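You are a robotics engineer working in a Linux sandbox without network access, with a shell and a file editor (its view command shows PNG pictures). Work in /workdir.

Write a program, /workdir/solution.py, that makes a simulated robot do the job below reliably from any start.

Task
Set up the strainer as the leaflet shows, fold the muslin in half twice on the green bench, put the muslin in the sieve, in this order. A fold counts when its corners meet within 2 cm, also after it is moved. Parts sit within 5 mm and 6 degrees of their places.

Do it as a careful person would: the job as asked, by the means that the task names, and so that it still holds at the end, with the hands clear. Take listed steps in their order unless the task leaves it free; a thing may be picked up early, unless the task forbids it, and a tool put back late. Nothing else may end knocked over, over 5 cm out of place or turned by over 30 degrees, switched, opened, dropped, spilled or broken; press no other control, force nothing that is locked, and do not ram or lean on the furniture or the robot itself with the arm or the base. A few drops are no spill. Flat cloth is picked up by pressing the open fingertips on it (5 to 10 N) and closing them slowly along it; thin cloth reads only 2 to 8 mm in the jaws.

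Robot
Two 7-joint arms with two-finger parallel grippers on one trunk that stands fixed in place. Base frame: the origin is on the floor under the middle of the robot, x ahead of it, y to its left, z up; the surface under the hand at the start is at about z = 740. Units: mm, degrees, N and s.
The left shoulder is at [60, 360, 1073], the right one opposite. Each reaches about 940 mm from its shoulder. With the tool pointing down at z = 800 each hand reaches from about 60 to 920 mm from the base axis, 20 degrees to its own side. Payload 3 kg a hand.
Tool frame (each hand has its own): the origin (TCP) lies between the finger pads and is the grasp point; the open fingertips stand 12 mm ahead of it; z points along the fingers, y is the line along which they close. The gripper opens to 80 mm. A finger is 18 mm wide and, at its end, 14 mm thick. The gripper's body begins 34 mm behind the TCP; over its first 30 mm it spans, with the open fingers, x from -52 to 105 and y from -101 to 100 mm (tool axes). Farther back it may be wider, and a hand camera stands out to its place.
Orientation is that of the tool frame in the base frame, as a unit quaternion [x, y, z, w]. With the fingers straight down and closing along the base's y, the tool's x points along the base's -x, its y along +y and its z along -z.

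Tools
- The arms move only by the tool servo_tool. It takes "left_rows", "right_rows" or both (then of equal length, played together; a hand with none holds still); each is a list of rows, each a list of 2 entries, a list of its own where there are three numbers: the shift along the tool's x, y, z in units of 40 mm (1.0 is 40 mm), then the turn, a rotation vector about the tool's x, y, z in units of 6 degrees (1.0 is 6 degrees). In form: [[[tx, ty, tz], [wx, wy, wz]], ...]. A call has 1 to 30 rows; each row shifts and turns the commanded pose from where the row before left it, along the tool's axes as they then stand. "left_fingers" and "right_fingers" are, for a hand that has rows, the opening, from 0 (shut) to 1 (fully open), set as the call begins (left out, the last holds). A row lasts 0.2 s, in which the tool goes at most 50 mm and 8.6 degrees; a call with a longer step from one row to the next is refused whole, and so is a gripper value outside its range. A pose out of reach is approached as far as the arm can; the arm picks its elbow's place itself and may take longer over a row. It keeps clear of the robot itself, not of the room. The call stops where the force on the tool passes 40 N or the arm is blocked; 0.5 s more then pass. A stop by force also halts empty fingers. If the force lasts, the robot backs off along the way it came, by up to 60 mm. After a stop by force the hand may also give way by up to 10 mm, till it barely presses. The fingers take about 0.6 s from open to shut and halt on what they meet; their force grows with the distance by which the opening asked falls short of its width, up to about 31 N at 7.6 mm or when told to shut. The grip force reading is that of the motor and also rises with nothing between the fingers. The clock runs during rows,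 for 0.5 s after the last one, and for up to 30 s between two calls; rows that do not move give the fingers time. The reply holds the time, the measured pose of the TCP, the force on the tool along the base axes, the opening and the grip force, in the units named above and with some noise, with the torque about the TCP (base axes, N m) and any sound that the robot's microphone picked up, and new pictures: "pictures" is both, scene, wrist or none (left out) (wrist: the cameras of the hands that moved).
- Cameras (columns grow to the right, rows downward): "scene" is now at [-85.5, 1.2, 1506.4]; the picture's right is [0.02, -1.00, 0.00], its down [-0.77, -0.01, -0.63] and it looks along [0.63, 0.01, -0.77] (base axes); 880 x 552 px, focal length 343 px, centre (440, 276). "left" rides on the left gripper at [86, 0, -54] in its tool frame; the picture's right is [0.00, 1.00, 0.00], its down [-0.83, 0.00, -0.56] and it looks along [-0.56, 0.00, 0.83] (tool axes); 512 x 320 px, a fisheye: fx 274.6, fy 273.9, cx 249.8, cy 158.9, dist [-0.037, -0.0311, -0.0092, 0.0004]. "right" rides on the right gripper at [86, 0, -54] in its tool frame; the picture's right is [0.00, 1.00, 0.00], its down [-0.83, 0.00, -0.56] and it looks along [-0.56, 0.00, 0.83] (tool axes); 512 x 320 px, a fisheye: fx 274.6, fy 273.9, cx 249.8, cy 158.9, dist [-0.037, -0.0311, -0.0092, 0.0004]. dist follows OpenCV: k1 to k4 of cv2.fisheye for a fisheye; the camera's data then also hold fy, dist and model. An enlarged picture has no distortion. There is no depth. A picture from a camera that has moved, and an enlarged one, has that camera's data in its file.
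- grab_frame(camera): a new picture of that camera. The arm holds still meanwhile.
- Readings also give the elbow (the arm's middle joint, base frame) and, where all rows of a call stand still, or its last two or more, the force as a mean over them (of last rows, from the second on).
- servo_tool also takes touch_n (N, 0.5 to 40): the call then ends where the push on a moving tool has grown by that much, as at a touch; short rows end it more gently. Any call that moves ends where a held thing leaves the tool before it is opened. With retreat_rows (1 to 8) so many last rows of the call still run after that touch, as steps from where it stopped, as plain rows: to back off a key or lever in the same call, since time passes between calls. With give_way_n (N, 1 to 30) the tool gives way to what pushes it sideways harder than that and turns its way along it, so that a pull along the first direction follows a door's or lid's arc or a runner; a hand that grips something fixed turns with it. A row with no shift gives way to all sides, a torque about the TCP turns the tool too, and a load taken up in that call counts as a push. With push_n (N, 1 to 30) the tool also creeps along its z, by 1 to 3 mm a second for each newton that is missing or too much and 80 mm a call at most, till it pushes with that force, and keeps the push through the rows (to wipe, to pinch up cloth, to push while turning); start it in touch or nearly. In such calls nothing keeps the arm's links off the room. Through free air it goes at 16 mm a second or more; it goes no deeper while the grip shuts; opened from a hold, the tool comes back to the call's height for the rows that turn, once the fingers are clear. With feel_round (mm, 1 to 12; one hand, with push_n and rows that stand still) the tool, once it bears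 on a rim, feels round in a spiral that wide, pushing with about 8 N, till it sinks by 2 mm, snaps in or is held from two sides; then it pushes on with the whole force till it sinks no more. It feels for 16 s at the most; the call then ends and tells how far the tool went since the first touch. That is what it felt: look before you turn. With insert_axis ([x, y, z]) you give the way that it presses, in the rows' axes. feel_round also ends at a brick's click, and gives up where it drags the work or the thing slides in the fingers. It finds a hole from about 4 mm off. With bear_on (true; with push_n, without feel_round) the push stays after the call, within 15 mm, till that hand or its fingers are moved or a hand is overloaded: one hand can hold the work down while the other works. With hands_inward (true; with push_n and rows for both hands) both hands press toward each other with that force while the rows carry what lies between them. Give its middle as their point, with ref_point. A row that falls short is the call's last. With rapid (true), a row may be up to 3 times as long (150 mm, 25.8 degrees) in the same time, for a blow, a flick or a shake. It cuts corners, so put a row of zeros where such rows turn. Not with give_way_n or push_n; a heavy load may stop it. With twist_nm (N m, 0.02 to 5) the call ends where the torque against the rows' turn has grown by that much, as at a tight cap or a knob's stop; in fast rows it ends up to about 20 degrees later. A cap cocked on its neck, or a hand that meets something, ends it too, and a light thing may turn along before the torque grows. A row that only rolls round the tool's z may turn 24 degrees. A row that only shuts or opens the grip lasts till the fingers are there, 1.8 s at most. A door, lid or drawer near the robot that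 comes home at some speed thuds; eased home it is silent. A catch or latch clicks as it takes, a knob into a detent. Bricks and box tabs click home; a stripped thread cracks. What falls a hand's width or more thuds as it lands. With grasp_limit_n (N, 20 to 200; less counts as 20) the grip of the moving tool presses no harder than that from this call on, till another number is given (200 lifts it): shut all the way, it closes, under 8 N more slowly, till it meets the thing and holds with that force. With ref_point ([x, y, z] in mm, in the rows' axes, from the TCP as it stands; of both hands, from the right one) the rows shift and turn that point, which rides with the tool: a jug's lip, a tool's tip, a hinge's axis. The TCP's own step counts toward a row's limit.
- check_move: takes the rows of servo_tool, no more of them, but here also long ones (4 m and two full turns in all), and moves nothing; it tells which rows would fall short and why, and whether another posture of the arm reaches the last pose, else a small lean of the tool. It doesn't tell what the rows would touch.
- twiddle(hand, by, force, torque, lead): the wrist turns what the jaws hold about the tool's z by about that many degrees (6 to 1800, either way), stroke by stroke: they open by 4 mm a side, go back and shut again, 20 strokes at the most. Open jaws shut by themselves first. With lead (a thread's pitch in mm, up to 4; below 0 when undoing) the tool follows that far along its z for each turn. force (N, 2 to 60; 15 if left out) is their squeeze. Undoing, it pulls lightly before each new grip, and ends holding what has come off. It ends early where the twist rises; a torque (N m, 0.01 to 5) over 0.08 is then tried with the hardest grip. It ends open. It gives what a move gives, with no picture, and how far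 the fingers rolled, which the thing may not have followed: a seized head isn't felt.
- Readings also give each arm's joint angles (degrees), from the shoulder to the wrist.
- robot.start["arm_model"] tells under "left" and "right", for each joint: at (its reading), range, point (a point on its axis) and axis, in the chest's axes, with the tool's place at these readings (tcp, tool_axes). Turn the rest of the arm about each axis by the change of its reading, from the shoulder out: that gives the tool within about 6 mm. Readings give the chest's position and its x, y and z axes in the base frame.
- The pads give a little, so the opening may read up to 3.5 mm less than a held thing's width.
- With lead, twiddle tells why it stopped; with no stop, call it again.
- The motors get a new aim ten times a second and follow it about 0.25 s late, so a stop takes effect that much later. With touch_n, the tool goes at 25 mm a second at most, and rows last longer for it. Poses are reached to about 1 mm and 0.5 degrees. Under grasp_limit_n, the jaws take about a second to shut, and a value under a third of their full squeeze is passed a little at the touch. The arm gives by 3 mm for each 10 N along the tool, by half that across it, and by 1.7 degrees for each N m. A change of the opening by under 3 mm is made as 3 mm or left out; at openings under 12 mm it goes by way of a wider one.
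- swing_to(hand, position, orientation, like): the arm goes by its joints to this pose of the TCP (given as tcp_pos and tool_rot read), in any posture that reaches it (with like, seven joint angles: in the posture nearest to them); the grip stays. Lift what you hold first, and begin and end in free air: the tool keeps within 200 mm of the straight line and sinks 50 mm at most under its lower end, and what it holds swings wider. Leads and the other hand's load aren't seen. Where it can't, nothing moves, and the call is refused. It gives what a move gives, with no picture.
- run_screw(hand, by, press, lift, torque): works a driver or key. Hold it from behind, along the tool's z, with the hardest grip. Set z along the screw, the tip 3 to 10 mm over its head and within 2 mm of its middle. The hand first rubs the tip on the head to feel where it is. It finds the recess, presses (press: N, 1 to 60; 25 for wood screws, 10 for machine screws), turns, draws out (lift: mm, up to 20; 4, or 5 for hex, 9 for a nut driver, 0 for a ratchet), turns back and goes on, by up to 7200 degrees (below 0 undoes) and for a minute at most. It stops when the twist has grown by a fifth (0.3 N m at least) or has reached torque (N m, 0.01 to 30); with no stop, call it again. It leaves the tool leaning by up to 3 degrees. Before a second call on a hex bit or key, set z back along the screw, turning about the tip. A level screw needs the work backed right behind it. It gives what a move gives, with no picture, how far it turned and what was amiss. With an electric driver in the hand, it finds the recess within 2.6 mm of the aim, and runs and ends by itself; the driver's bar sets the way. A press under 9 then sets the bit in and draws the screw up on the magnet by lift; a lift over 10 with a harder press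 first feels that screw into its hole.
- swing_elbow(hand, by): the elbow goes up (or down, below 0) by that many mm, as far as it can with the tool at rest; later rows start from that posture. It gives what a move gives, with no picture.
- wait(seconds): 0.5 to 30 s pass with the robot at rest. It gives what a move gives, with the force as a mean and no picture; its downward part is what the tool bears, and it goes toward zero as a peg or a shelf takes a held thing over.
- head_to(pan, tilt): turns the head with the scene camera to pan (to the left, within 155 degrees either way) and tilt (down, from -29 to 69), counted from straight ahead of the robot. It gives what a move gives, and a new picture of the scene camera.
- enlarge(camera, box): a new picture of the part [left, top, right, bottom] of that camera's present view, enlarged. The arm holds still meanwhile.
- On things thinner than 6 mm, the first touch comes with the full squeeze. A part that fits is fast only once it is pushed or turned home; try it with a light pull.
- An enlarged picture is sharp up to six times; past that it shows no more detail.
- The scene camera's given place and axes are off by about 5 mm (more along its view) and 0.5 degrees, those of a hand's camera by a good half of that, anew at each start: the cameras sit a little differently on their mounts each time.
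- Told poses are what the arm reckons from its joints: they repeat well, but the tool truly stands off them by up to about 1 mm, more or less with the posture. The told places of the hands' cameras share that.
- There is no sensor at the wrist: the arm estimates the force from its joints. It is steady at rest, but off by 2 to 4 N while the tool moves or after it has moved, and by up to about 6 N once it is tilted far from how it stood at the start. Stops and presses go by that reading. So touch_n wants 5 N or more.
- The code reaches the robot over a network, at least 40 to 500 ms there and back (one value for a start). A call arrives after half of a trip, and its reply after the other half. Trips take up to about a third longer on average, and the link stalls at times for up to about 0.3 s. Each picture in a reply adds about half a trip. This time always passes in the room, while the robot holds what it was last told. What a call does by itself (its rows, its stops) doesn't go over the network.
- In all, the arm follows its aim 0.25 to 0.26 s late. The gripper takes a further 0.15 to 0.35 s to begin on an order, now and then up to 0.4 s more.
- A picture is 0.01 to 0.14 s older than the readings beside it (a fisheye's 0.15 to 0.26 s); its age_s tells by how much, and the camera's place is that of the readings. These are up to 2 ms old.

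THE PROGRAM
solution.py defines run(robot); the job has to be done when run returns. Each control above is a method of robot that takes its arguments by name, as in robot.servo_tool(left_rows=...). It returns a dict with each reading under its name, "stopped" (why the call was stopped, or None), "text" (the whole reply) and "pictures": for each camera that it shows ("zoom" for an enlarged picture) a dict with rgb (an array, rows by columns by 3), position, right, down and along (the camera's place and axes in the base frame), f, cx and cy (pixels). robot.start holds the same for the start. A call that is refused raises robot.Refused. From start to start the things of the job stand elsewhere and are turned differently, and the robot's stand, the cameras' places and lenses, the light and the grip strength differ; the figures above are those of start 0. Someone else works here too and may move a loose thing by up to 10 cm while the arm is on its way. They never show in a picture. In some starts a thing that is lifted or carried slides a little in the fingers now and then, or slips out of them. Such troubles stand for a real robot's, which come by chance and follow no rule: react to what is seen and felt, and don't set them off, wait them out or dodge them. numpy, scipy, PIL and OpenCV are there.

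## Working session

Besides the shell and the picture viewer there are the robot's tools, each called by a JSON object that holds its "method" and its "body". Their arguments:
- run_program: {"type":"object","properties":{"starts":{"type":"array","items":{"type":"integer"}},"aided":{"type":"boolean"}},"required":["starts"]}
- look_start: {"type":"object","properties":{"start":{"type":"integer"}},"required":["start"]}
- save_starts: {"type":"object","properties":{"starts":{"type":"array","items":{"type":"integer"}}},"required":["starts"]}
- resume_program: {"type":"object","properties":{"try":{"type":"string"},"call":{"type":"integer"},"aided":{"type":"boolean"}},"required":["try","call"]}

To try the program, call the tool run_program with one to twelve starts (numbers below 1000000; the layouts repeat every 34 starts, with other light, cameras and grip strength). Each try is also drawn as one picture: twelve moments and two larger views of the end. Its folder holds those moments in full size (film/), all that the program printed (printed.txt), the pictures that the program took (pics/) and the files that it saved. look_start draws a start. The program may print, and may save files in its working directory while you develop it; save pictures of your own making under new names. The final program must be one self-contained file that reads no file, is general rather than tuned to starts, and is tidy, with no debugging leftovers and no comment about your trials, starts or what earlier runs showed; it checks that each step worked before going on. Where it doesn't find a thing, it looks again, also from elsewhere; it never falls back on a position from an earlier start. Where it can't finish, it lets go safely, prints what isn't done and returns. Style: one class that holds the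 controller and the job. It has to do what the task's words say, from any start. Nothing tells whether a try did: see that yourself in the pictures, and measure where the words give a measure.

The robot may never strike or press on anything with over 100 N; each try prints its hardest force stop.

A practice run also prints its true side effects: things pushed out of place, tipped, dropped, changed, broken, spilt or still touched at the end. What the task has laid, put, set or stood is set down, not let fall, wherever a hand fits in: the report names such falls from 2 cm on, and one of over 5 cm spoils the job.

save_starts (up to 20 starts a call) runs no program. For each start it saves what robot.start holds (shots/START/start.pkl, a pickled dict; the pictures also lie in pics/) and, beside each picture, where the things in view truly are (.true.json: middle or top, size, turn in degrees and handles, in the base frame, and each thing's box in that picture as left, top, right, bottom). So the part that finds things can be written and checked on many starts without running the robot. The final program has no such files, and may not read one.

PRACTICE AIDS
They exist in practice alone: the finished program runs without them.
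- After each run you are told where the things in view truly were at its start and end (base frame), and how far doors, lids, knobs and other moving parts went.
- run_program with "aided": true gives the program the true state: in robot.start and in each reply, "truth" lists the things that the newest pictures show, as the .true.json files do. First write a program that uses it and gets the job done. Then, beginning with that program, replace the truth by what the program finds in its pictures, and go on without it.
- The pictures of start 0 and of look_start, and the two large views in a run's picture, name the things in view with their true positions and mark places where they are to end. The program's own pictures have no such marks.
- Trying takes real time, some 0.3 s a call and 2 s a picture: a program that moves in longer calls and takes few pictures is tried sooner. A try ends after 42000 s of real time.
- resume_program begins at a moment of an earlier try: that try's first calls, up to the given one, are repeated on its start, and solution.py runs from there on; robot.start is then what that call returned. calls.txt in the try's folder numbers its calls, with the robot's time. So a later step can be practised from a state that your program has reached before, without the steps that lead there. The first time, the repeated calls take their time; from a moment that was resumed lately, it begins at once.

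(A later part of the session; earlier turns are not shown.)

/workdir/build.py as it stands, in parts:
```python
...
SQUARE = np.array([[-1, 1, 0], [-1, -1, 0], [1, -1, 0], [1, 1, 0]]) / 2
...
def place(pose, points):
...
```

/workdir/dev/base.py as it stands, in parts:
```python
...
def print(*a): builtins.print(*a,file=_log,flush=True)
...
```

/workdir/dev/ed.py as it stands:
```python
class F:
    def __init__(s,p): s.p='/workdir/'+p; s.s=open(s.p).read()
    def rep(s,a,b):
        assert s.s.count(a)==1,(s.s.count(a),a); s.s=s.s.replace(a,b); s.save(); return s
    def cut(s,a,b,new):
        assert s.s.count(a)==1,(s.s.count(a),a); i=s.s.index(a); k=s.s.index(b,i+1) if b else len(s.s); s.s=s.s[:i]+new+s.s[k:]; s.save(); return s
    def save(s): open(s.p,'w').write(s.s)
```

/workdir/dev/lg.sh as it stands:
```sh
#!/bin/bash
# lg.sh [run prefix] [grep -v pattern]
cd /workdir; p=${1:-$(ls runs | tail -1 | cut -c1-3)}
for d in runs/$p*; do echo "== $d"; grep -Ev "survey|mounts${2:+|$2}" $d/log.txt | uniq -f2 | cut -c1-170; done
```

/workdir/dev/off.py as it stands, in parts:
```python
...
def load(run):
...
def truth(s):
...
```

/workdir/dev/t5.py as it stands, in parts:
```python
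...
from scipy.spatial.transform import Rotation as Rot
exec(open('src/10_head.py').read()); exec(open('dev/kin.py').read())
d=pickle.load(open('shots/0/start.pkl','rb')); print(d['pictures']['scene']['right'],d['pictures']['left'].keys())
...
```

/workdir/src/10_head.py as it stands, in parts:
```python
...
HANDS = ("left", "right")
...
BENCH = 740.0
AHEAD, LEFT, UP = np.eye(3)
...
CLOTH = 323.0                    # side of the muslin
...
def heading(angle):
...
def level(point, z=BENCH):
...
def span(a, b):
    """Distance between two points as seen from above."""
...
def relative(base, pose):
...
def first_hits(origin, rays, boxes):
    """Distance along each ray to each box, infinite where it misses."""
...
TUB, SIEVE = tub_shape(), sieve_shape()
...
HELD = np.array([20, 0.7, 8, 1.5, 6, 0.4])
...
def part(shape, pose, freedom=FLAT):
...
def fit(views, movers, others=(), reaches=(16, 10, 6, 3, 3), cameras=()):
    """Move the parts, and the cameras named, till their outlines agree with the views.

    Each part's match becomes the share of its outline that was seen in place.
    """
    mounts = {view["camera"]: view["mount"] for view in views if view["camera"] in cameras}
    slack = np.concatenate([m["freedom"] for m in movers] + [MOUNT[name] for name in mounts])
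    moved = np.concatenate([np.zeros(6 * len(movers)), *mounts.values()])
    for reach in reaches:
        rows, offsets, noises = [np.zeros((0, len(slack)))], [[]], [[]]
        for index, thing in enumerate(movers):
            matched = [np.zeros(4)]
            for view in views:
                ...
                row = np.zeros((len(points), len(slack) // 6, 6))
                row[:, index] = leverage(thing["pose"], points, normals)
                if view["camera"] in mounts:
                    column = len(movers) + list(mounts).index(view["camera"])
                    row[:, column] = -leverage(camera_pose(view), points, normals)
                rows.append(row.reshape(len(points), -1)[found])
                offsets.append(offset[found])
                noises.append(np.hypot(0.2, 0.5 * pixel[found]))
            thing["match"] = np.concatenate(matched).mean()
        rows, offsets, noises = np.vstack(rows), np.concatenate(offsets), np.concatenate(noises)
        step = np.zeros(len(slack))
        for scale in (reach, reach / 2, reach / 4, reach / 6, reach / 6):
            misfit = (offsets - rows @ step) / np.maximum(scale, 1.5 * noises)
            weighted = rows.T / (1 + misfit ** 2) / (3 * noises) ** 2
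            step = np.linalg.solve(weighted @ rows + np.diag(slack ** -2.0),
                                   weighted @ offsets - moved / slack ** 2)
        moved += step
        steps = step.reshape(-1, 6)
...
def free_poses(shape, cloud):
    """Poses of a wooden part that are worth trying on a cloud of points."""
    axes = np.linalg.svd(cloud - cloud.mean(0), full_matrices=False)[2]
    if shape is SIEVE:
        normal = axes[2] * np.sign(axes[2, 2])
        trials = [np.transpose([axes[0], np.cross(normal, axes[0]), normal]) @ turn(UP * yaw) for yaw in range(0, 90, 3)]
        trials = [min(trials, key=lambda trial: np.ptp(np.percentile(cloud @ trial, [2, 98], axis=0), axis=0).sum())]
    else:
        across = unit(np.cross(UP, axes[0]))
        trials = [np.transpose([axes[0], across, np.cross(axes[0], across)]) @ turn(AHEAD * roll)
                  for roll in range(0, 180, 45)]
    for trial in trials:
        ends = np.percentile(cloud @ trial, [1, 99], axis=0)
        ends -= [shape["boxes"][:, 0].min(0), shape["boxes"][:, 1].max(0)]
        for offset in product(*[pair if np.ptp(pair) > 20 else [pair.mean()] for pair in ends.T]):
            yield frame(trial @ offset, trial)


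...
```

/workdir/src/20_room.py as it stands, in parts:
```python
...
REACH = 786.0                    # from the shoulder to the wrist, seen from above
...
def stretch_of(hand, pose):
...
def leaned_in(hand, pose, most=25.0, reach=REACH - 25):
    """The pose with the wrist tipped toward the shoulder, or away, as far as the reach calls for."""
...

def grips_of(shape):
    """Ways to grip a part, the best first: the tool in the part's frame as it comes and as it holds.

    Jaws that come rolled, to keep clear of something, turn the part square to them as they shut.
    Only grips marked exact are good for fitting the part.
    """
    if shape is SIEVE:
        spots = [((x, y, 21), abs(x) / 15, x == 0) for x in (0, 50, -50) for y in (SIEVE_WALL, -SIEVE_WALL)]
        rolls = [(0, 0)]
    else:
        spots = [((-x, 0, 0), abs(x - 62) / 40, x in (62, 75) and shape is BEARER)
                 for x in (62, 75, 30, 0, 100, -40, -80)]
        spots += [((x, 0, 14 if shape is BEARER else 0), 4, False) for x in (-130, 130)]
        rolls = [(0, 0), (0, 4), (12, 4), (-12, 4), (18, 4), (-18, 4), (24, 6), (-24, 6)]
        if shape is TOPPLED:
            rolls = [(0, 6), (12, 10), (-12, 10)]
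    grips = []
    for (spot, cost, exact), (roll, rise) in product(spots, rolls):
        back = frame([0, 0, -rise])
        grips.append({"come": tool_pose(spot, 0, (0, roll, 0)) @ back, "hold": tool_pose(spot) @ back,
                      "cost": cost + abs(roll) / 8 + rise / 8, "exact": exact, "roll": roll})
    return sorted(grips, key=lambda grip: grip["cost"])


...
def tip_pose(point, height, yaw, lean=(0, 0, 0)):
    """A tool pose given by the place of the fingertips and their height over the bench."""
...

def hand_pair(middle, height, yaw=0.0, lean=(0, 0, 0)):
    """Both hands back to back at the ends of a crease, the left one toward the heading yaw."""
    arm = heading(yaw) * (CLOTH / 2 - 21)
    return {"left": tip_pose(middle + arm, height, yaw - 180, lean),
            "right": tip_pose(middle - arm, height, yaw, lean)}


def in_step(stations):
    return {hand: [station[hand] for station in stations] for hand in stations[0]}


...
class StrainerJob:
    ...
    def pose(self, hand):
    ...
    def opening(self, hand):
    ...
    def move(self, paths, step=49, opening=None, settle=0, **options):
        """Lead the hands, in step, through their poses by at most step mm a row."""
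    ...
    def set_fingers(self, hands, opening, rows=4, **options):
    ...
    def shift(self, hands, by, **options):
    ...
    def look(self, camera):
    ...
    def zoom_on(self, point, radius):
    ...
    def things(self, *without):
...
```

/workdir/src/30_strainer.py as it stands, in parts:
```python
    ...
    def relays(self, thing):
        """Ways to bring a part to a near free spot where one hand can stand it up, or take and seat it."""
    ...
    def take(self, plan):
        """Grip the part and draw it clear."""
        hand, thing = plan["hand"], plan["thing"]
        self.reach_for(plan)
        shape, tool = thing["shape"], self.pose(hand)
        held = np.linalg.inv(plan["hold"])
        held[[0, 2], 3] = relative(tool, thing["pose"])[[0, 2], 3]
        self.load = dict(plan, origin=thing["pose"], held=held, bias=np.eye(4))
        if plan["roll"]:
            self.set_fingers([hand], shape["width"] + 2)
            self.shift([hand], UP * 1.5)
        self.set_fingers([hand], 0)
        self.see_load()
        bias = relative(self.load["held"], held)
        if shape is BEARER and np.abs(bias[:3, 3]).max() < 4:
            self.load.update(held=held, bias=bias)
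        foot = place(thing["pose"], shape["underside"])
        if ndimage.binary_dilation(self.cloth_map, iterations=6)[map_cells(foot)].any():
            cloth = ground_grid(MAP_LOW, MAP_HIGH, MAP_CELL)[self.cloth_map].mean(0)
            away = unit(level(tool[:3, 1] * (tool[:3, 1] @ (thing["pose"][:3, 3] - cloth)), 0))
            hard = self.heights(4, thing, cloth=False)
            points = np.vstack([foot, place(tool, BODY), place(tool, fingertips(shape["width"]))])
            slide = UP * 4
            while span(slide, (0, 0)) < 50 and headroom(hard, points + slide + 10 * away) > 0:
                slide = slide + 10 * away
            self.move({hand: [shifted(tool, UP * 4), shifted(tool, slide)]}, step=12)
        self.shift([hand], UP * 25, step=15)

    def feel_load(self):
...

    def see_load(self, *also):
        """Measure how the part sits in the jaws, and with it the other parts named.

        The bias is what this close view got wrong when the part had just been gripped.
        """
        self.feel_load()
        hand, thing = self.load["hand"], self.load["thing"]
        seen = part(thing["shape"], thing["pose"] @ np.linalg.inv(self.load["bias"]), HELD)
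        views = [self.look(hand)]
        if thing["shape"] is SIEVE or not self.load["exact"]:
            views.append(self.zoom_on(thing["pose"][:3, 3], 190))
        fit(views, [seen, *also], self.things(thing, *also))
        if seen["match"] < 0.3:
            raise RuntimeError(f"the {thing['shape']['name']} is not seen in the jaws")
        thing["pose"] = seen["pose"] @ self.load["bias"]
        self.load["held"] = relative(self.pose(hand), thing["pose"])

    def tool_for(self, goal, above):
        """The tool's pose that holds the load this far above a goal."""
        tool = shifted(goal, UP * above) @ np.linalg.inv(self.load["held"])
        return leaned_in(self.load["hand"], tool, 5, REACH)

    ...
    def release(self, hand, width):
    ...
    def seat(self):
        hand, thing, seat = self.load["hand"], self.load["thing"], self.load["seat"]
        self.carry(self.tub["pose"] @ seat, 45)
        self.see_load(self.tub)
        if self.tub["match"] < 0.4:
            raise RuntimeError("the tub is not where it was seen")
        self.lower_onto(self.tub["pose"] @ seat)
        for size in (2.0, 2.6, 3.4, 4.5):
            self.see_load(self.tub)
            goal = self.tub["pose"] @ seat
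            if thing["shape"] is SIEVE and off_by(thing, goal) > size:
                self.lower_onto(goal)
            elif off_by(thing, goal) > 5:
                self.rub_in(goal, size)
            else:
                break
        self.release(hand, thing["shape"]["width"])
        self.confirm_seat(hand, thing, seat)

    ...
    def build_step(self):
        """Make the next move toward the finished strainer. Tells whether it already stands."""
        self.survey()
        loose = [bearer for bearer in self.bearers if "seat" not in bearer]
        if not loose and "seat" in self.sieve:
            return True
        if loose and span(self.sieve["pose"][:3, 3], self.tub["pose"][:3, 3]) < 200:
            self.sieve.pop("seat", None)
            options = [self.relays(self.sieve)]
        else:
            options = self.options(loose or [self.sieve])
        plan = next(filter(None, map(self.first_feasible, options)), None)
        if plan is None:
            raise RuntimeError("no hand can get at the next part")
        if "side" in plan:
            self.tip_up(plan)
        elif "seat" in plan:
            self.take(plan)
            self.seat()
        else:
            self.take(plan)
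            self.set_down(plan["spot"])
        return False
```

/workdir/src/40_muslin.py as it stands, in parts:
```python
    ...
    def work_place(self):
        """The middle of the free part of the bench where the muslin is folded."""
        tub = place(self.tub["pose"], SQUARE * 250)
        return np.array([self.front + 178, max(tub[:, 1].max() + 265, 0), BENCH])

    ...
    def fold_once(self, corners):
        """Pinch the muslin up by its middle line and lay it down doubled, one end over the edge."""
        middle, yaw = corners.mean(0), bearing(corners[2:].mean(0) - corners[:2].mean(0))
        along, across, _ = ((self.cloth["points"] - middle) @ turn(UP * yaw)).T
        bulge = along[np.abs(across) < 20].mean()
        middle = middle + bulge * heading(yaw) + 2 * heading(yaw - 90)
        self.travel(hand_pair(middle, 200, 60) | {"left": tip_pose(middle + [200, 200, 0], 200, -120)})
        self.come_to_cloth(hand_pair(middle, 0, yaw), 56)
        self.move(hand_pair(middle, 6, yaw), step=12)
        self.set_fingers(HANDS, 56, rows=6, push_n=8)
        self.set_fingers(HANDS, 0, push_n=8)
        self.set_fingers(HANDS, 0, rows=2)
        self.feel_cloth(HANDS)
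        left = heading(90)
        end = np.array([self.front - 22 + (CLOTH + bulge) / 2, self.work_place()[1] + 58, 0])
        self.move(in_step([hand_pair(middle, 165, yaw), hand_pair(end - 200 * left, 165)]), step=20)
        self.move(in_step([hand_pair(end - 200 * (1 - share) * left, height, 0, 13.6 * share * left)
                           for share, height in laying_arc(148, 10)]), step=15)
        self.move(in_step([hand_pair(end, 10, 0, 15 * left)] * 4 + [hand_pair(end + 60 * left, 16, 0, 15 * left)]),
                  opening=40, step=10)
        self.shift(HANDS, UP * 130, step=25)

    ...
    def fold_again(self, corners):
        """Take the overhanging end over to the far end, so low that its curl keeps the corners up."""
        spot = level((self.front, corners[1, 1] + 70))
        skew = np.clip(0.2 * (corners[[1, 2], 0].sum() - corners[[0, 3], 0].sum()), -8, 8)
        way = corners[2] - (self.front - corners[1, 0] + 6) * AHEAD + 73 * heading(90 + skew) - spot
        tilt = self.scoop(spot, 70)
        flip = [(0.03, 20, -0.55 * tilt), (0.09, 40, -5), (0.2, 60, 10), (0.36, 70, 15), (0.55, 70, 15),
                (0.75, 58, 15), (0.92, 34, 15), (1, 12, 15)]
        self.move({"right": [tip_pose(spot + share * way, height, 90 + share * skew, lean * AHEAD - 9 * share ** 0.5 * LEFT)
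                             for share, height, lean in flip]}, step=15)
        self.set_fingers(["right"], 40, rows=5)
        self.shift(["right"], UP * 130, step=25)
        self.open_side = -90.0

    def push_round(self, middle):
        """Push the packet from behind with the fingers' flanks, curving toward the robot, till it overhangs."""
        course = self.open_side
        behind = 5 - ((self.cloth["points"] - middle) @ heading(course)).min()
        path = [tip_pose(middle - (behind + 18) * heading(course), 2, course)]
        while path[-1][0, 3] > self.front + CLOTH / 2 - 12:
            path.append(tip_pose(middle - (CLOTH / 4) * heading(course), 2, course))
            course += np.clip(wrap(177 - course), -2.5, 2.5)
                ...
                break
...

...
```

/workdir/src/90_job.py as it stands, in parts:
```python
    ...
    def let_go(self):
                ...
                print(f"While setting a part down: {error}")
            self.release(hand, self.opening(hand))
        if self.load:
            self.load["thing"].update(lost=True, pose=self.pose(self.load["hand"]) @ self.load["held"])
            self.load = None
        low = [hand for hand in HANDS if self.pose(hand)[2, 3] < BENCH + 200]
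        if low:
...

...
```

```bash
cd /workdir && dev/lg.sh
```

```text
== runs/071_start170
[15 26s] take r bearer 350 -52 759 g -62 0 
[31 49s]   rub 2.0 [ 0.5  0.9 10.8] [ 0.4 -0.7  0.1]
[42 66s] take r bearer 400 216 759 g -62 0 
[64 99s] take r bearer 362 -493 759 g -62 24 
[87 135s] take r sieve 610 242 740 g 0 0 
[99 156s]   held [ 3.8  0.9 -1.7] [-0.5  0.4 -0.2]
[104 162s]   held [ 4.   1.1 -1.3] [-0.5  0.4 -0. ]
[114 181s] front 310.2 300.0
[117 186s] cloth [[414,-6],[473,-236],[688,-197],[654,50]] a0.53 T [[417,-2,1],[474,-237,1],[684,-194,1],[659,52,1]]
[119 186s] cloth [[414,-6],[473,-236],[688,-196],[654,50]] a0.53 T [[417,-2,1],[474,-237,1],[684,-194,1],[659,52,1]]
[131 218s] cloth [[323,165],[320,-147],[623,-168],[641,144]] a0.93 T [[322,165,1],[323,-150,1],[628,-168,1],[644,147,1]]
[142 236s] cloth [[335,168],[329,-140],[644,-146],[650,169]] a0.93 T [[333,168,1],[332,-144,1],[648,-146,1],[653,174,1]]
[153 255s] cloth [[329,164],[334,-146],[652,-148],[646,170]] a0.95 T [[329,168,1],[333,-146,1],[653,-151,1],[649,171,1]]
[162 276s]   jaws [2.3, 2.1]
[171 303s] cloth [[306,88],[288,-67],[606,-72],[621,86]] a0.48 T [[287,-64,-7],[290,-68,-4],[609,-71,3],[605,-67,1]]
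[183 326s]   jaws [2.1]
[190 348s] cloth [[497,96],[466,-62],[617,-78],[641,78]] a0.25 T [[613,-69,4],[613,-71,3],[622,-77,2],[618,-73,1]]
[195 361s]   overhang -21
[197 363s]   overhang -9
[199 365s]   overhang 3
[201 366s]   overhang 15
[206 375s] cloth [[252,-43],[297,-190],[450,-148],[417,-7]] a0.25 T [[295,-179,0],[298,-180,0],[298,-192,0],[300,-186,-1]]
[206 375s]   overhang 27
[218 396s]   jaws [3.5]
[219 401s]   jaws [3.0]
[227 423s] END
== runs/071_start171
[15 28s] take r bearer 467 253 759 g -62 0 
[38 66s] take r bearer 515 -385 759 g -62 0 
[60 98s] take r bearer 476 -67 759 g -75 -18 
[78 128s]   rub 2.0 [0.4 0.3 2.7] [-0.4 -1.5  0.1]
[90 147s] take r sieve 691 249 740 g 0 0 
[117 194s] front 410.3 396.0
[120 200s] cloth [[482,20],[545,-292],[860,-235],[796,78]] a0.98 T [[482,24,1],[545,-293,1],[863,-237,1],[800,80,1]]
[134 226s] cloth [[430,157],[422,-158],[736,-179],[751,140]] a0.97 T [[429,157,1],[425,-162,1],[741,-179,1],[752,144,1]]
[143 244s]   jaws [2.2, 2.2]
[145 249s] EXTRA left hand out of reach, approached as far as the arm can row 1 (row 1: the arm is stretched; short by 14.0 mm and 1.0 degrees)
[145 250s] PRINT Trying again: an arm fell short of its goal
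[147 252s] STOP stopped in row 7 (right hand): the held thing left the tool; the commanded pose is now the measured one
[147 254s] PRINT Trying again: stopped in row 7 (right hand): the held thing left the tool; the commanded pose is now the measured one
[149 259s] PRINT Trying again: the muslin is not to be seen
[152 259s] PRINT Stopped: it did not work in the tries allowed. Not done: fold the muslin and lay it in the sieve.
[153 259s] END
== runs/071_start173
[15 31s] take r bearer 468 -277 759 g -62 0 
[37 66s] take r bearer 394 99 759 g -62 0 
[58 104s] take r bearer 439 432 759 g -75 18 
[75 138s]   rub 2.0 [ 0.4 -0.1  4.5] [ 0.4 -2.   0.1]
[86 158s] take l sieve 609 371 740 g 0 0 [538. 346.]
[105 188s] take r sieve 538 346 740 g 0 0 
[117 212s] PRINT Trying again: the tub is not where it was seen
[124 234s] hunt [ 688. -313.  868.]
== runs/071_start190
[15 28s] take r bearer 543 -152 759 g -62 0 
[30 53s]   rub 2.0 [ 0.5 -0.6  5.5] [ 0.1 -1.8 -0.1]
[41 71s] take r bearer 517 -459 759 g -62 0 
[50 84s] STOP stopped in row 10 (right hand): the held thing left the tool; the commanded pose is now the measured one
[50 87s] PRINT Trying again: stopped in row 10 (right hand): the held thing left the tool; the commanded pose is now the measured one
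[53 92s] hunt [ 631. -519.  859.]
[59 105s]   found [777.6 216.8 740. ] [25.9 -0.   0. ] m0.97 TOPPLED [ 694.1 -516.2  795.3] [-52.1  18.2   1.2] m0.98
[60 105s] take r bearer 694 -516 795 g -100 0 [ 609. -379.]
[72 124s]   held [-1.   0.1  1.1] [0.3 5.9 0.3]
[78 135s] hunt [ 785. -602.  814.]
[84 148s]   found [777.6 216.8 740. ] [25.9 -0.   0. ] m0.98 [ 853.9 -620.9  759. ] [71.8 -0.  -0. ] m0.79
[85 148s] take r bearer 539 191 759 g -62 0 
[108 188s] tip up right [ 478.5 -353.8  756.4] -1
[120 215s] hunt [ 608. -378.  749.]
[126 229s]   found [777.6 216.8 740. ] [25.9 -0.   0. ] m0.98 [ 607.5 -407.   759. ] [0.1 0.  0. ] m0.91
[127 229s] take r bearer 607 -407 759 g -62 0 
[136 245s] STOP stopped in row 4 (right hand): the held thing left the tool; the commanded pose is now the measured one
[136 247s] PRINT Trying again: stopped in row 4 (right hand): the held thing left the tool; the commanded pose is now the measured one
[139 252s] hunt [ 623. -423.  857.]
[145 265s]   found [777.6 216.8 740. ] [25.9 -0.   0. ] m0.98 [ 605.3 -411.5  759. ] [0.8 0.  0. ] m0.93
[146 265s] take r bearer 605 -411 759 g -75 0 
[166 298s] PRINT Trying again: no hand can get at the next part
[182 298s] PRINT Stopped: it did not work in the tries allowed. Not done: set up the strainer; find the bench's edge; fold the muslin and lay it in the sieve.
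[183 298s] END
```

View /workdir/runs/071_start170/film.png

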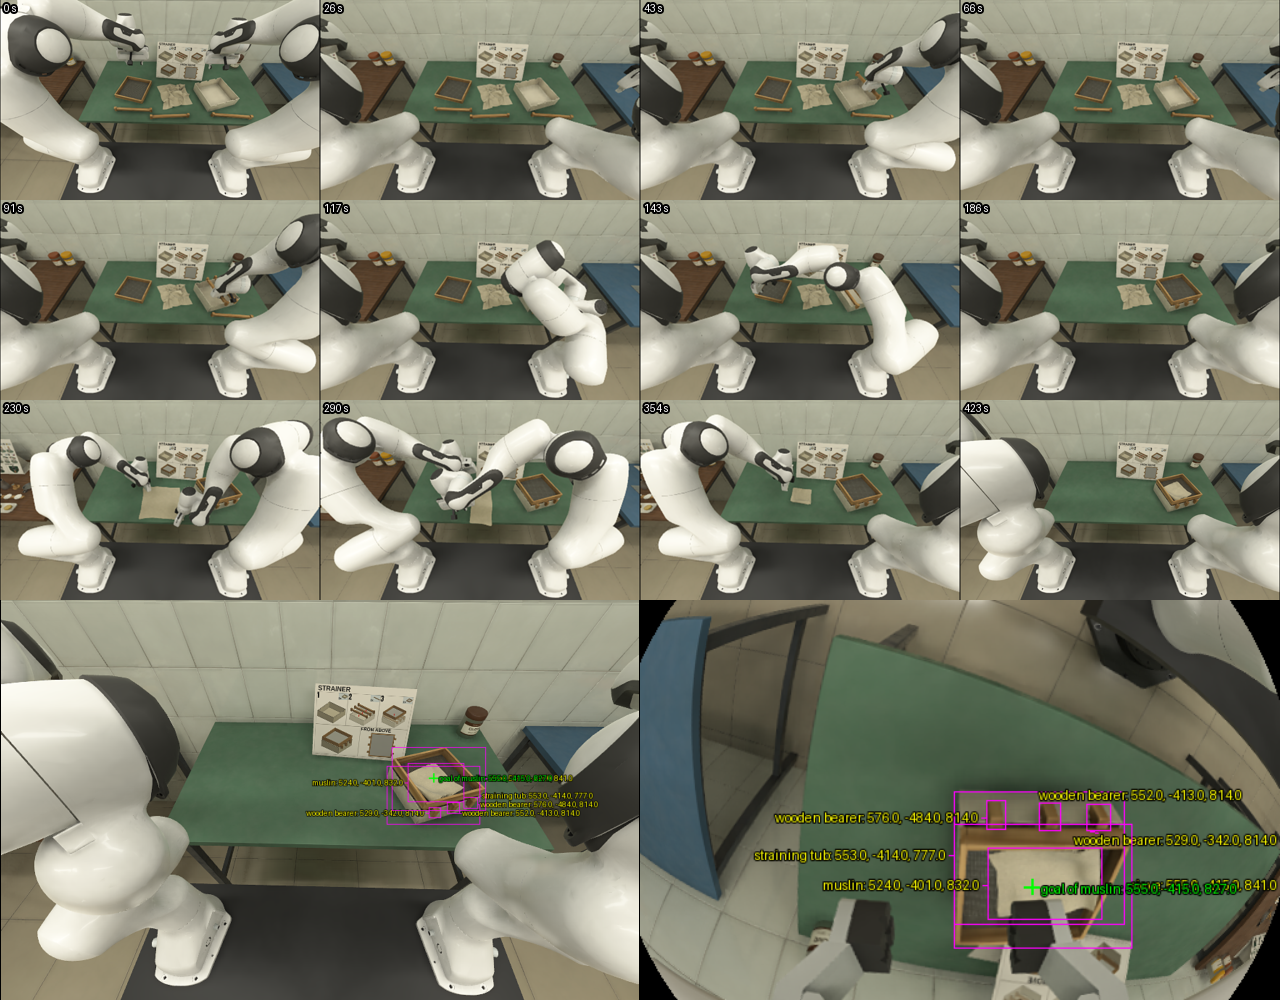

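```bash
cd /workdir && python3 dev/tops.py 071_start170 4 4; cat dev/off.py dev/calls.py
```

```text
import pickle,json,time,sys,glob
exec(''.join(open(f).read() for f in sorted(glob.glob('/workdir/src/*.py'))))
np.set_printoptions(precision=2,suppress=True,linewidth=200)
class Fake: start={k:v for k,v in pickle.load(open('/workdir/shots/0/start.pkl','rb')).items() if k!='pictures'}
def load(run):
    rec=pickle.load(open(sorted(glob.glob(f'/workdir/runs/{run}'))[-1]+'/rec.pkl','rb')); j=StrainerJob(Fake()); V=[]
    for c,p,r in rec:
        j.readings=r; V.append(j.view_of(c,p))
    return j,V
def truth(s):
    T=json.load(open(f'/workdir/shots/{s%34}/pics/000_scene.true.json'))['things']; o=[]
    for n,sh,z in (('straining tub',TUB,740),('sieve',SIEVE,740),('wooden bearer',BEARER,759)):
        o+=[part(sh,frame(level(t['centre'],z),turn(UP*t['yaw']))) for t in T if t['name']==n and 'centre' in t]
    return o
def draw(v,things,k=1,edges=True):
    im=cv2.resize(np.ascontiguousarray(v['rgb'][...,::-1]),None,fx=k,fy=k,interpolation=cv2.INTER_CUBIC)
    for t in things:
        P,N,px=outline(v,t,things)
        if not len(P): continue
        o,f=find_edges(v,t['shape']['colour'],P,N,np.maximum(3,4*px))
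        for u,w in zip(*project(v,P)): cv2.circle(im,(int((u+.5)*k),int((w+.5)*k)),1,(0,0,255),-1)
        if edges:
            for u,w in zip(*project(v,(P+N*o[:,None])[f])): cv2.circle(im,(int((u+.5)*k),int((w+.5)*k)),1,(255,255,0),-1)
    return im
def tile(ims,cols,name='a'):
    H=max(i.shape[0] for i in ims); W=max(i.shape[1] for i in ims)
    ims=[cv2.copyMakeBorder(i,0,H-i.shape[0],0,W-i.shape[1],0) for i in ims]
    while len(ims)%cols: ims.append(ims[0]*0)
    cv2.imwrite(f'/workdir/view/{name}.png',np.vstack([np.hstack(ims[i:i+cols]) for i in range(0,len(ims),cols)]))
def state(run):
    j,V=load(run); st=pickle.load(open(sorted(glob.glob(f'/workdir/runs/{run}'))[-1]+'/state.pkl','rb'))
    for k in MOUNT: j.mounts[k][:]=st['mounts'][k]
    for k in ('area','front','cloth_map','tall_map'): setattr(j,k,st[k])
    j.overview=V[0]; j.poses=st['poses']; return j,V
def cols(v): return np.uint8([[0,120,0],[150,220,230],[0,80,200],[200,0,0],[0,0,0]])[v['colours']]
def maps(j): return np.uint8(np.dstack([j.cloth_map*255,j.cloth_map*255,j.tall_map*255]))[::-1,::-1]
"""calls.py cols width run:call,call ... : pictures by call number"""
import sys,pickle,glob,cv2,numpy as np
cols=int(sys.argv[1]); W=int(sys.argv[2]); H=int(W*.627); ims=[]
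for a in sys.argv[3:]:
    run,cs=a.split(':'); rec=pickle.load(open(sorted(glob.glob(f'/workdir/runs/*{run}'))[-1]+'/rec.pkl','rb'))
    for c in cs.split(','):
        lo,hi=(c.split('-')*2)[:2]
        for cam,p,r in rec:
            if int(lo)<=r['call']<=int(hi):
                im=np.ascontiguousarray(p['rgb'][...,::-1]); k=min(W/im.shape[1],H/im.shape[0]); im=cv2.resize(im,None,fx=k,fy=k,interpolation=cv2.INTER_AREA)
                o=np.zeros((H,W,3),np.uint8); o[:im.shape[0],:im.shape[1]]=im[:H,:W]; cv2.putText(o,f"{run[-3:]}:{r['call']} {cam}",(4,16),0,.5,(0,255,255),1); ims.append(o)
while len(ims)%cols: ims.append(ims[0]*0)
cv2.imwrite('/workdir/view/a.png',np.vstack([np.hstack(ims[i:i+cols]) for i in range(0,len(ims),cols)])); print(len(ims))
```

View /workdir/view/a.png

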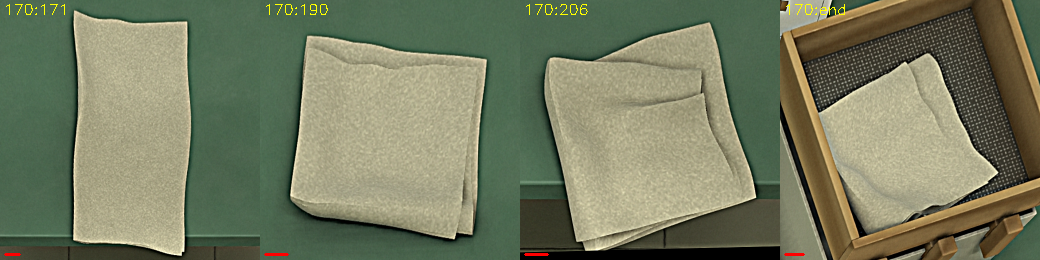

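```bash
cd /workdir && python3 dev/calls.py 3 420 071_start173:115-124 071_start190:53,78,80,108,166; grep survey runs/071_start190/log.txt | cut -c1-200 | head -8
```

```text
9
[14 28s] survey [ 715 -580  740]0.97 [778 217 740]0.98 [539 191 759]0.96 [ 543 -152  759]0.95 [ 517 -459  759]0.95
[40 71s] survey [ 713 -580  740]0.97 [778 217 740]0.98 [539 191 759]0.96 [ 785 -602  814]0.95 [ 517 -459  759]0.95
[59 105s] survey [ 713 -580  740]0.91 [778 217 740]0.97 [539 191 759]0.96 [ 785 -602  814]0.95 [ 694 -516  795]0.98
[84 148s] survey [ 713 -580  740]0.87 [778 217 740]0.98 [539 191 759]0.97 [ 609 -379  749]0.90 [ 854 -621  759]0.79
[107 188s] survey [ 714 -580  740]0.97 [778 217 740]0.98 [ 786 -602  814]0.97 [ 609 -379  749]0.91 [ 854 -621  759]0.86
[126 229s] survey [ 714 -580  740]0.97 [778 217 740]0.98 [ 786 -602  814]0.97 [ 854 -621  759]0.86 [ 607 -407  759]0.91
[145 265s] survey [ 714 -580  740]0.94 [778 217 740]0.98 [ 786 -602  814]0.97 [ 857 -624  759]0.73 [ 605 -411  759]0.93
[166 298s] survey [ 714 -580  740]0.94 [778 217 740]0.98 [ 786 -602  814]0.97 [ 859 -624  759]0.84 [ 714 -580  814]0.93
```

View /workdir/view/a.png

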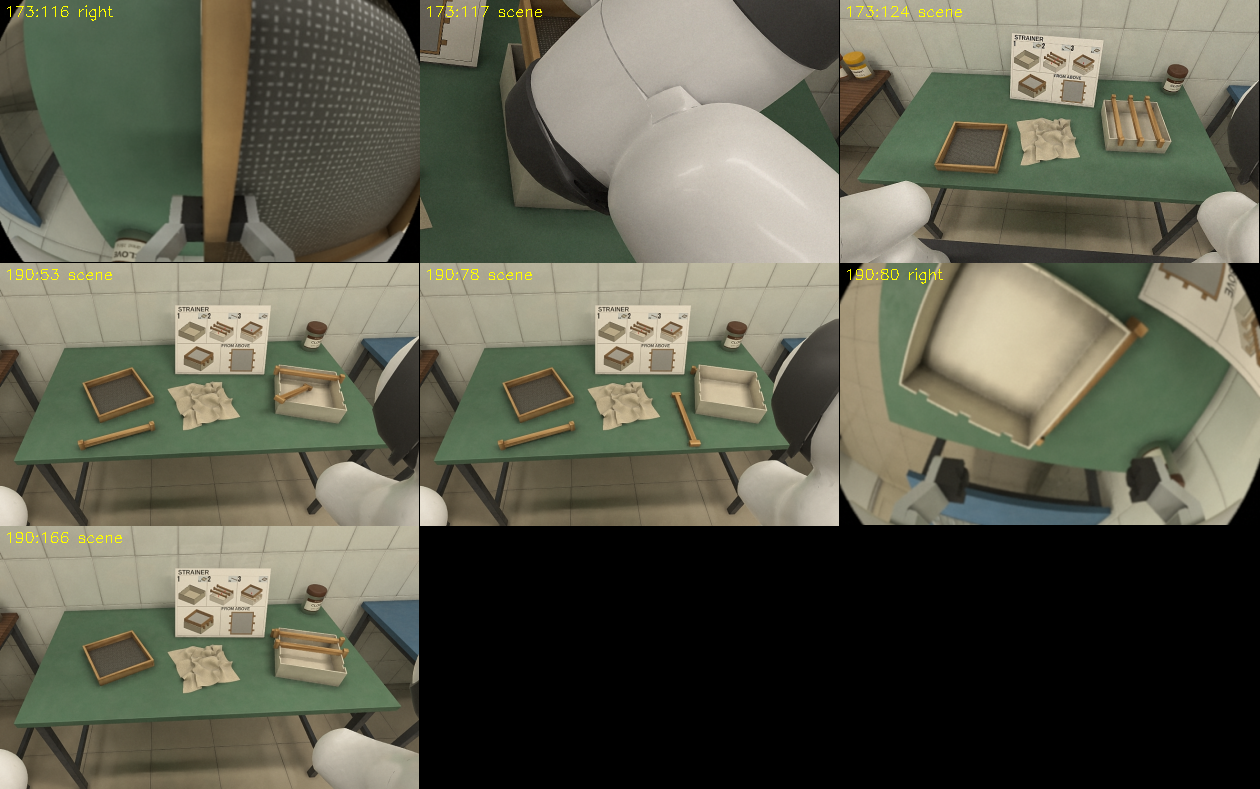

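```bash
cd /workdir && cat > /tmp/t.py <<'EOF'
exec(open('/workdir/dev/off.py').read())
rows=[]
for s in range(34):
    T=json.load(open(f'/workdir/shots/{s}/pics/000_scene.true.json'))['things']
    b=[t for t in T if t['name']=='green bench'][0]; top=b.get('top') or b.get('centre')
    tub=truth(s)[0]; c=place(tub['pose'],SQUARE*250); lf=[t.get('centre') for t in T if t['name']=='leaflet']
    rows.append((top[0]-360,s,int(top[1]),tub['pose'][:2,3].astype(int).tolist(),int(c[:,1].max()+265),int(c[c[:,1].argmax(),0]-top[0]+360),lf))
for r in sorted(rows): print(*r)
EOF
python3 /tmp/t.py
```

```text
260.0 8 -100 [562, -429] -5 224 []
260.0 15 -150 [671, -527] -122 519 []
260.0 25 0 [542, -351] 65 190 [[850.0, 62.0, 873.0]]
310.0 0 -100 [554, -413] 9 324 []
310.0 2 -50 [615, -385] 38 227 [[887.0, -76.0, 873.0]]
310.0 5 -50 [642, -455] -35 246 [[904.0, -44.0, 873.0]]
310.0 6 0 [636, -352] 54 219 []
310.0 16 0 [567, -339] 101 281 [[880.0, -14.0, 873.0]]
310.0 18 -50 [586, -374] 48 356 [[876.0, -17.0, 873.0]]
310.0 19 50 [581, -318] 117 316 [[891.0, 126.0, 873.0]]
310.0 22 0 [737, -374] 30 535 [[858.0, 16.0, 873.0]]
310.0 23 0 [598, -321] 120 281 [[902.0, -12.0, 873.0]]
310.0 27 0 [618, -315] 85 421 [[875.0, -21.0, 873.0]]
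360.0 3 50 [687, -312] 78 202 []
360.0 4 0 [641, -323] 99 200 []
360.0 7 0 [584, -418] 19 263 []
360.0 9 0 [756, -397] 37 444 [[926.0, 12.0, 873.0]]
360.0 11 -100 [671, -499] -58 332 [[960.0, -108.0, 873.0]]
360.0 12 50 [716, -398] 20 444 [[895.0, -9.0, 873.0]]
360.0 13 -50 [679, -366] 42 215 [[959.0, -61.0, 873.0]]
360.0 28 -150 [748, -579] -139 418 []
360.0 32 0 [589, -337] 94 289 [[903.0, -98.0, 873.0]]
410.0 1 -100 [766, -485] -62 436 []
410.0 10 0 [751, -448] -14 395 []
410.0 14 -100 [700, -488] -87 176 []
410.0 17 -50 [714, -378] 26 195 []
410.0 24 -100 [708, -406] -7 413 []
410.0 26 -100 [731, -450] -51 436 []
410.0 29 -100 [773, -513] -123 488 []
410.0 30 -50 [750, -444] -15 273 []
410.0 31 -50 [678, -408] -7 154 []
460.0 20 -150 [715, -581] -159 172 []
460.0 21 -100 [790, -482] -89 207 []
460.0 33 -50 [746, -444] -11 343 []
```

```bash
cd /workdir && cat > /tmp/e.py <<'EOF'
exec(open('/workdir/dev/ed.py').read())
F('src/10_head.py').rep('normal = axes[2] * np.sign(axes[2, 2])','normal = axes[2] * np.copysign(1, axes[2, 2])'
).rep('''            thing["match"] = np.concatenate(matched).mean()
''','''            thing.update(match=np.concatenate(matched).mean(), sighted=sum(map(len, matched)))
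''').rep('''    Each part's match becomes the share of its outline that was seen in place.
''','''    Each part's match becomes the share of the sighted points of its outline that were in place.
''')
F('src/20_room.py').rep('''def grips_of(shape):''','''def lies_under(thing, other):
    edges = thing["shape"]["edges"]
    points = place(relative(other["pose"], thing["pose"]), edges[:, 0] - 2 * (edges[:, 1] + edges[:, 2]))
    return np.isfinite(first_hits(points[:, None, None], other["pose"][2:3, :3], other["shape"]["boxes"])).any()


def grips_of(shape):''').cut('def hand_pair(','def in_step','''def hand_pair(middle, height, yaw=0.0, lean=0.0):
    """Both hands back to back at the ends of a crease, the left one toward the heading yaw.

    They lean to the left as given, or more where the left hand's reach calls for it.
    """
    arm = heading(yaw) * (CLOTH / 2 - 21)
    while lean < 30 and stretch_of("left", tip_pose(middle + arm, height, 0, lean * LEFT)) > REACH - 6:
        lean += 1
    return {"left": tip_pose(middle + arm, height, yaw - 180, lean * LEFT),
            "right": tip_pose(middle - arm, height, yaw, lean * LEFT)}


''')
F('src/30_strainer.py').cut('    def see_load(','    def tool_for','''    def see_load(self, with_tub=False):
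        """Measure how the part sits in the jaws, and where the tub is if enough of it shows.

        The bias is what this close view got wrong when the part had just been gripped.
        """
        self.feel_load()
        hand, thing = self.load["hand"], self.load["thing"]
        seen, tub = part(thing["shape"], thing["pose"] @ np.linalg.inv(self.load["bias"]), HELD), dict(self.tub)
        views = [self.look(hand)]
        if thing["shape"] is SIEVE or not self.load["exact"]:
            views.append(self.zoom_on(thing["pose"][:3, 3], 190))
        fit(views, [seen, tub], self.things(thing, self.tub))
        if seen["match"] < 0.3:
            raise RuntimeError(f"the {thing['shape']['name']} is not seen in the jaws")
        thing["pose"] = seen["pose"] @ self.load["bias"]
        self.load["held"] = relative(self.pose(hand), thing["pose"])
        if with_tub and tub["match"] > 0.4:
            self.tub["pose"] = tub["pose"]
        elif with_tub and tub["sighted"] > 25:
            raise RuntimeError("the tub is not where it was seen")

''').rep('''        self.see_load(self.tub)
        if self.tub["match"] < 0.4:
            raise RuntimeError("the tub is not where it was seen")
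''','''        self.see_load(with_tub=True)
''').rep('''            self.see_load(self.tub)
''','''            self.see_load(with_tub=True)
''').cut('''        loose = [bearer for bearer in self.bearers if "seat" not in bearer]''','''        plan = next(filter''','''        loose = [bearer for bearer in self.bearers if "seat" not in bearer]
        if not loose and "seat" in self.sieve:
            return True
        covers = [other for thing in loose for other in self.things(self.tub, thing) if lies_under(thing, other)]
        if loose and span(self.sieve["pose"][:3, 3], self.tub["pose"][:3, 3]) < 200:
            covers = [self.sieve]
        if covers:
            options = [self.relays(max(covers, key=lambda thing: thing["pose"][2, 3]))]
        else:
            options = self.options(loose or [self.sieve])
''').rep('''        self.load = dict(plan, origin''','''        thing.pop("seat", None)
        self.load = dict(plan, origin''')
F('src/40_muslin.py').rep('max() + 265, 0)','max() + 265, 35)').rep('''        left = heading(90)
''','').rep('hand_pair(end - 200 * left, 165)','hand_pair(end - 200 * LEFT, 165)').rep('200 * (1 - share) * left, height, 0, 13.6 * share * left)','200 * (1 - share) * LEFT, height, 0, 13.6 * share)'
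).rep('[hand_pair(end, 10, 0, 15 * left)] * 4 + [hand_pair(end + 60 * left, 16, 0, 15 * left)]','[hand_pair(end, 10, 0, 15)] * 4 + [hand_pair(end + 60 * LEFT, 16, 0, 15)]'
).cut('''        self.move({"right": [tip_pose(spot + share * way''','''        self.set_fingers(["right"], 40''','''        path = [tip_pose(spot + share * way, height, 90 + share * skew, lean * AHEAD - 9 * share ** 0.5 * LEFT)
                for share, height, lean in flip]
        self.move({"right": [leaned_in("right", pose, reach=REACH - 4) for pose in path]}, step=15)
''').rep('heading(course), 2, course)]','heading(course), 0.3, course)]').rep('heading(course), 2, course))','heading(course), 0.3, course))')
F('src/90_job.py').rep('''            self.release(hand, self.opening(hand))
''','''            self.load["thing"]["pose"] = self.pose(hand) @ self.load["held"]
            self.release(hand, self.opening(hand))
''').rep('''        low = [hand''','''        holding = [hand for hand in HANDS if self.front and 1 < self.opening(hand) < 14]
        if holding:
            middle = np.mean([self.pose(hand)[:3, 3] for hand in holding], axis=0)
            if middle[2] > BENCH + 50:
                self.shift(holding, level(self.work_place() - middle, 0), step=20)
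                self.shift(holding, UP * (BENCH + 40 - middle[2]), step=20)
            self.set_fingers(holding, 40)
        low = [hand''')
EOF
python3 /tmp/e.py && dev/b.sh full
```

```text
(no output)
```

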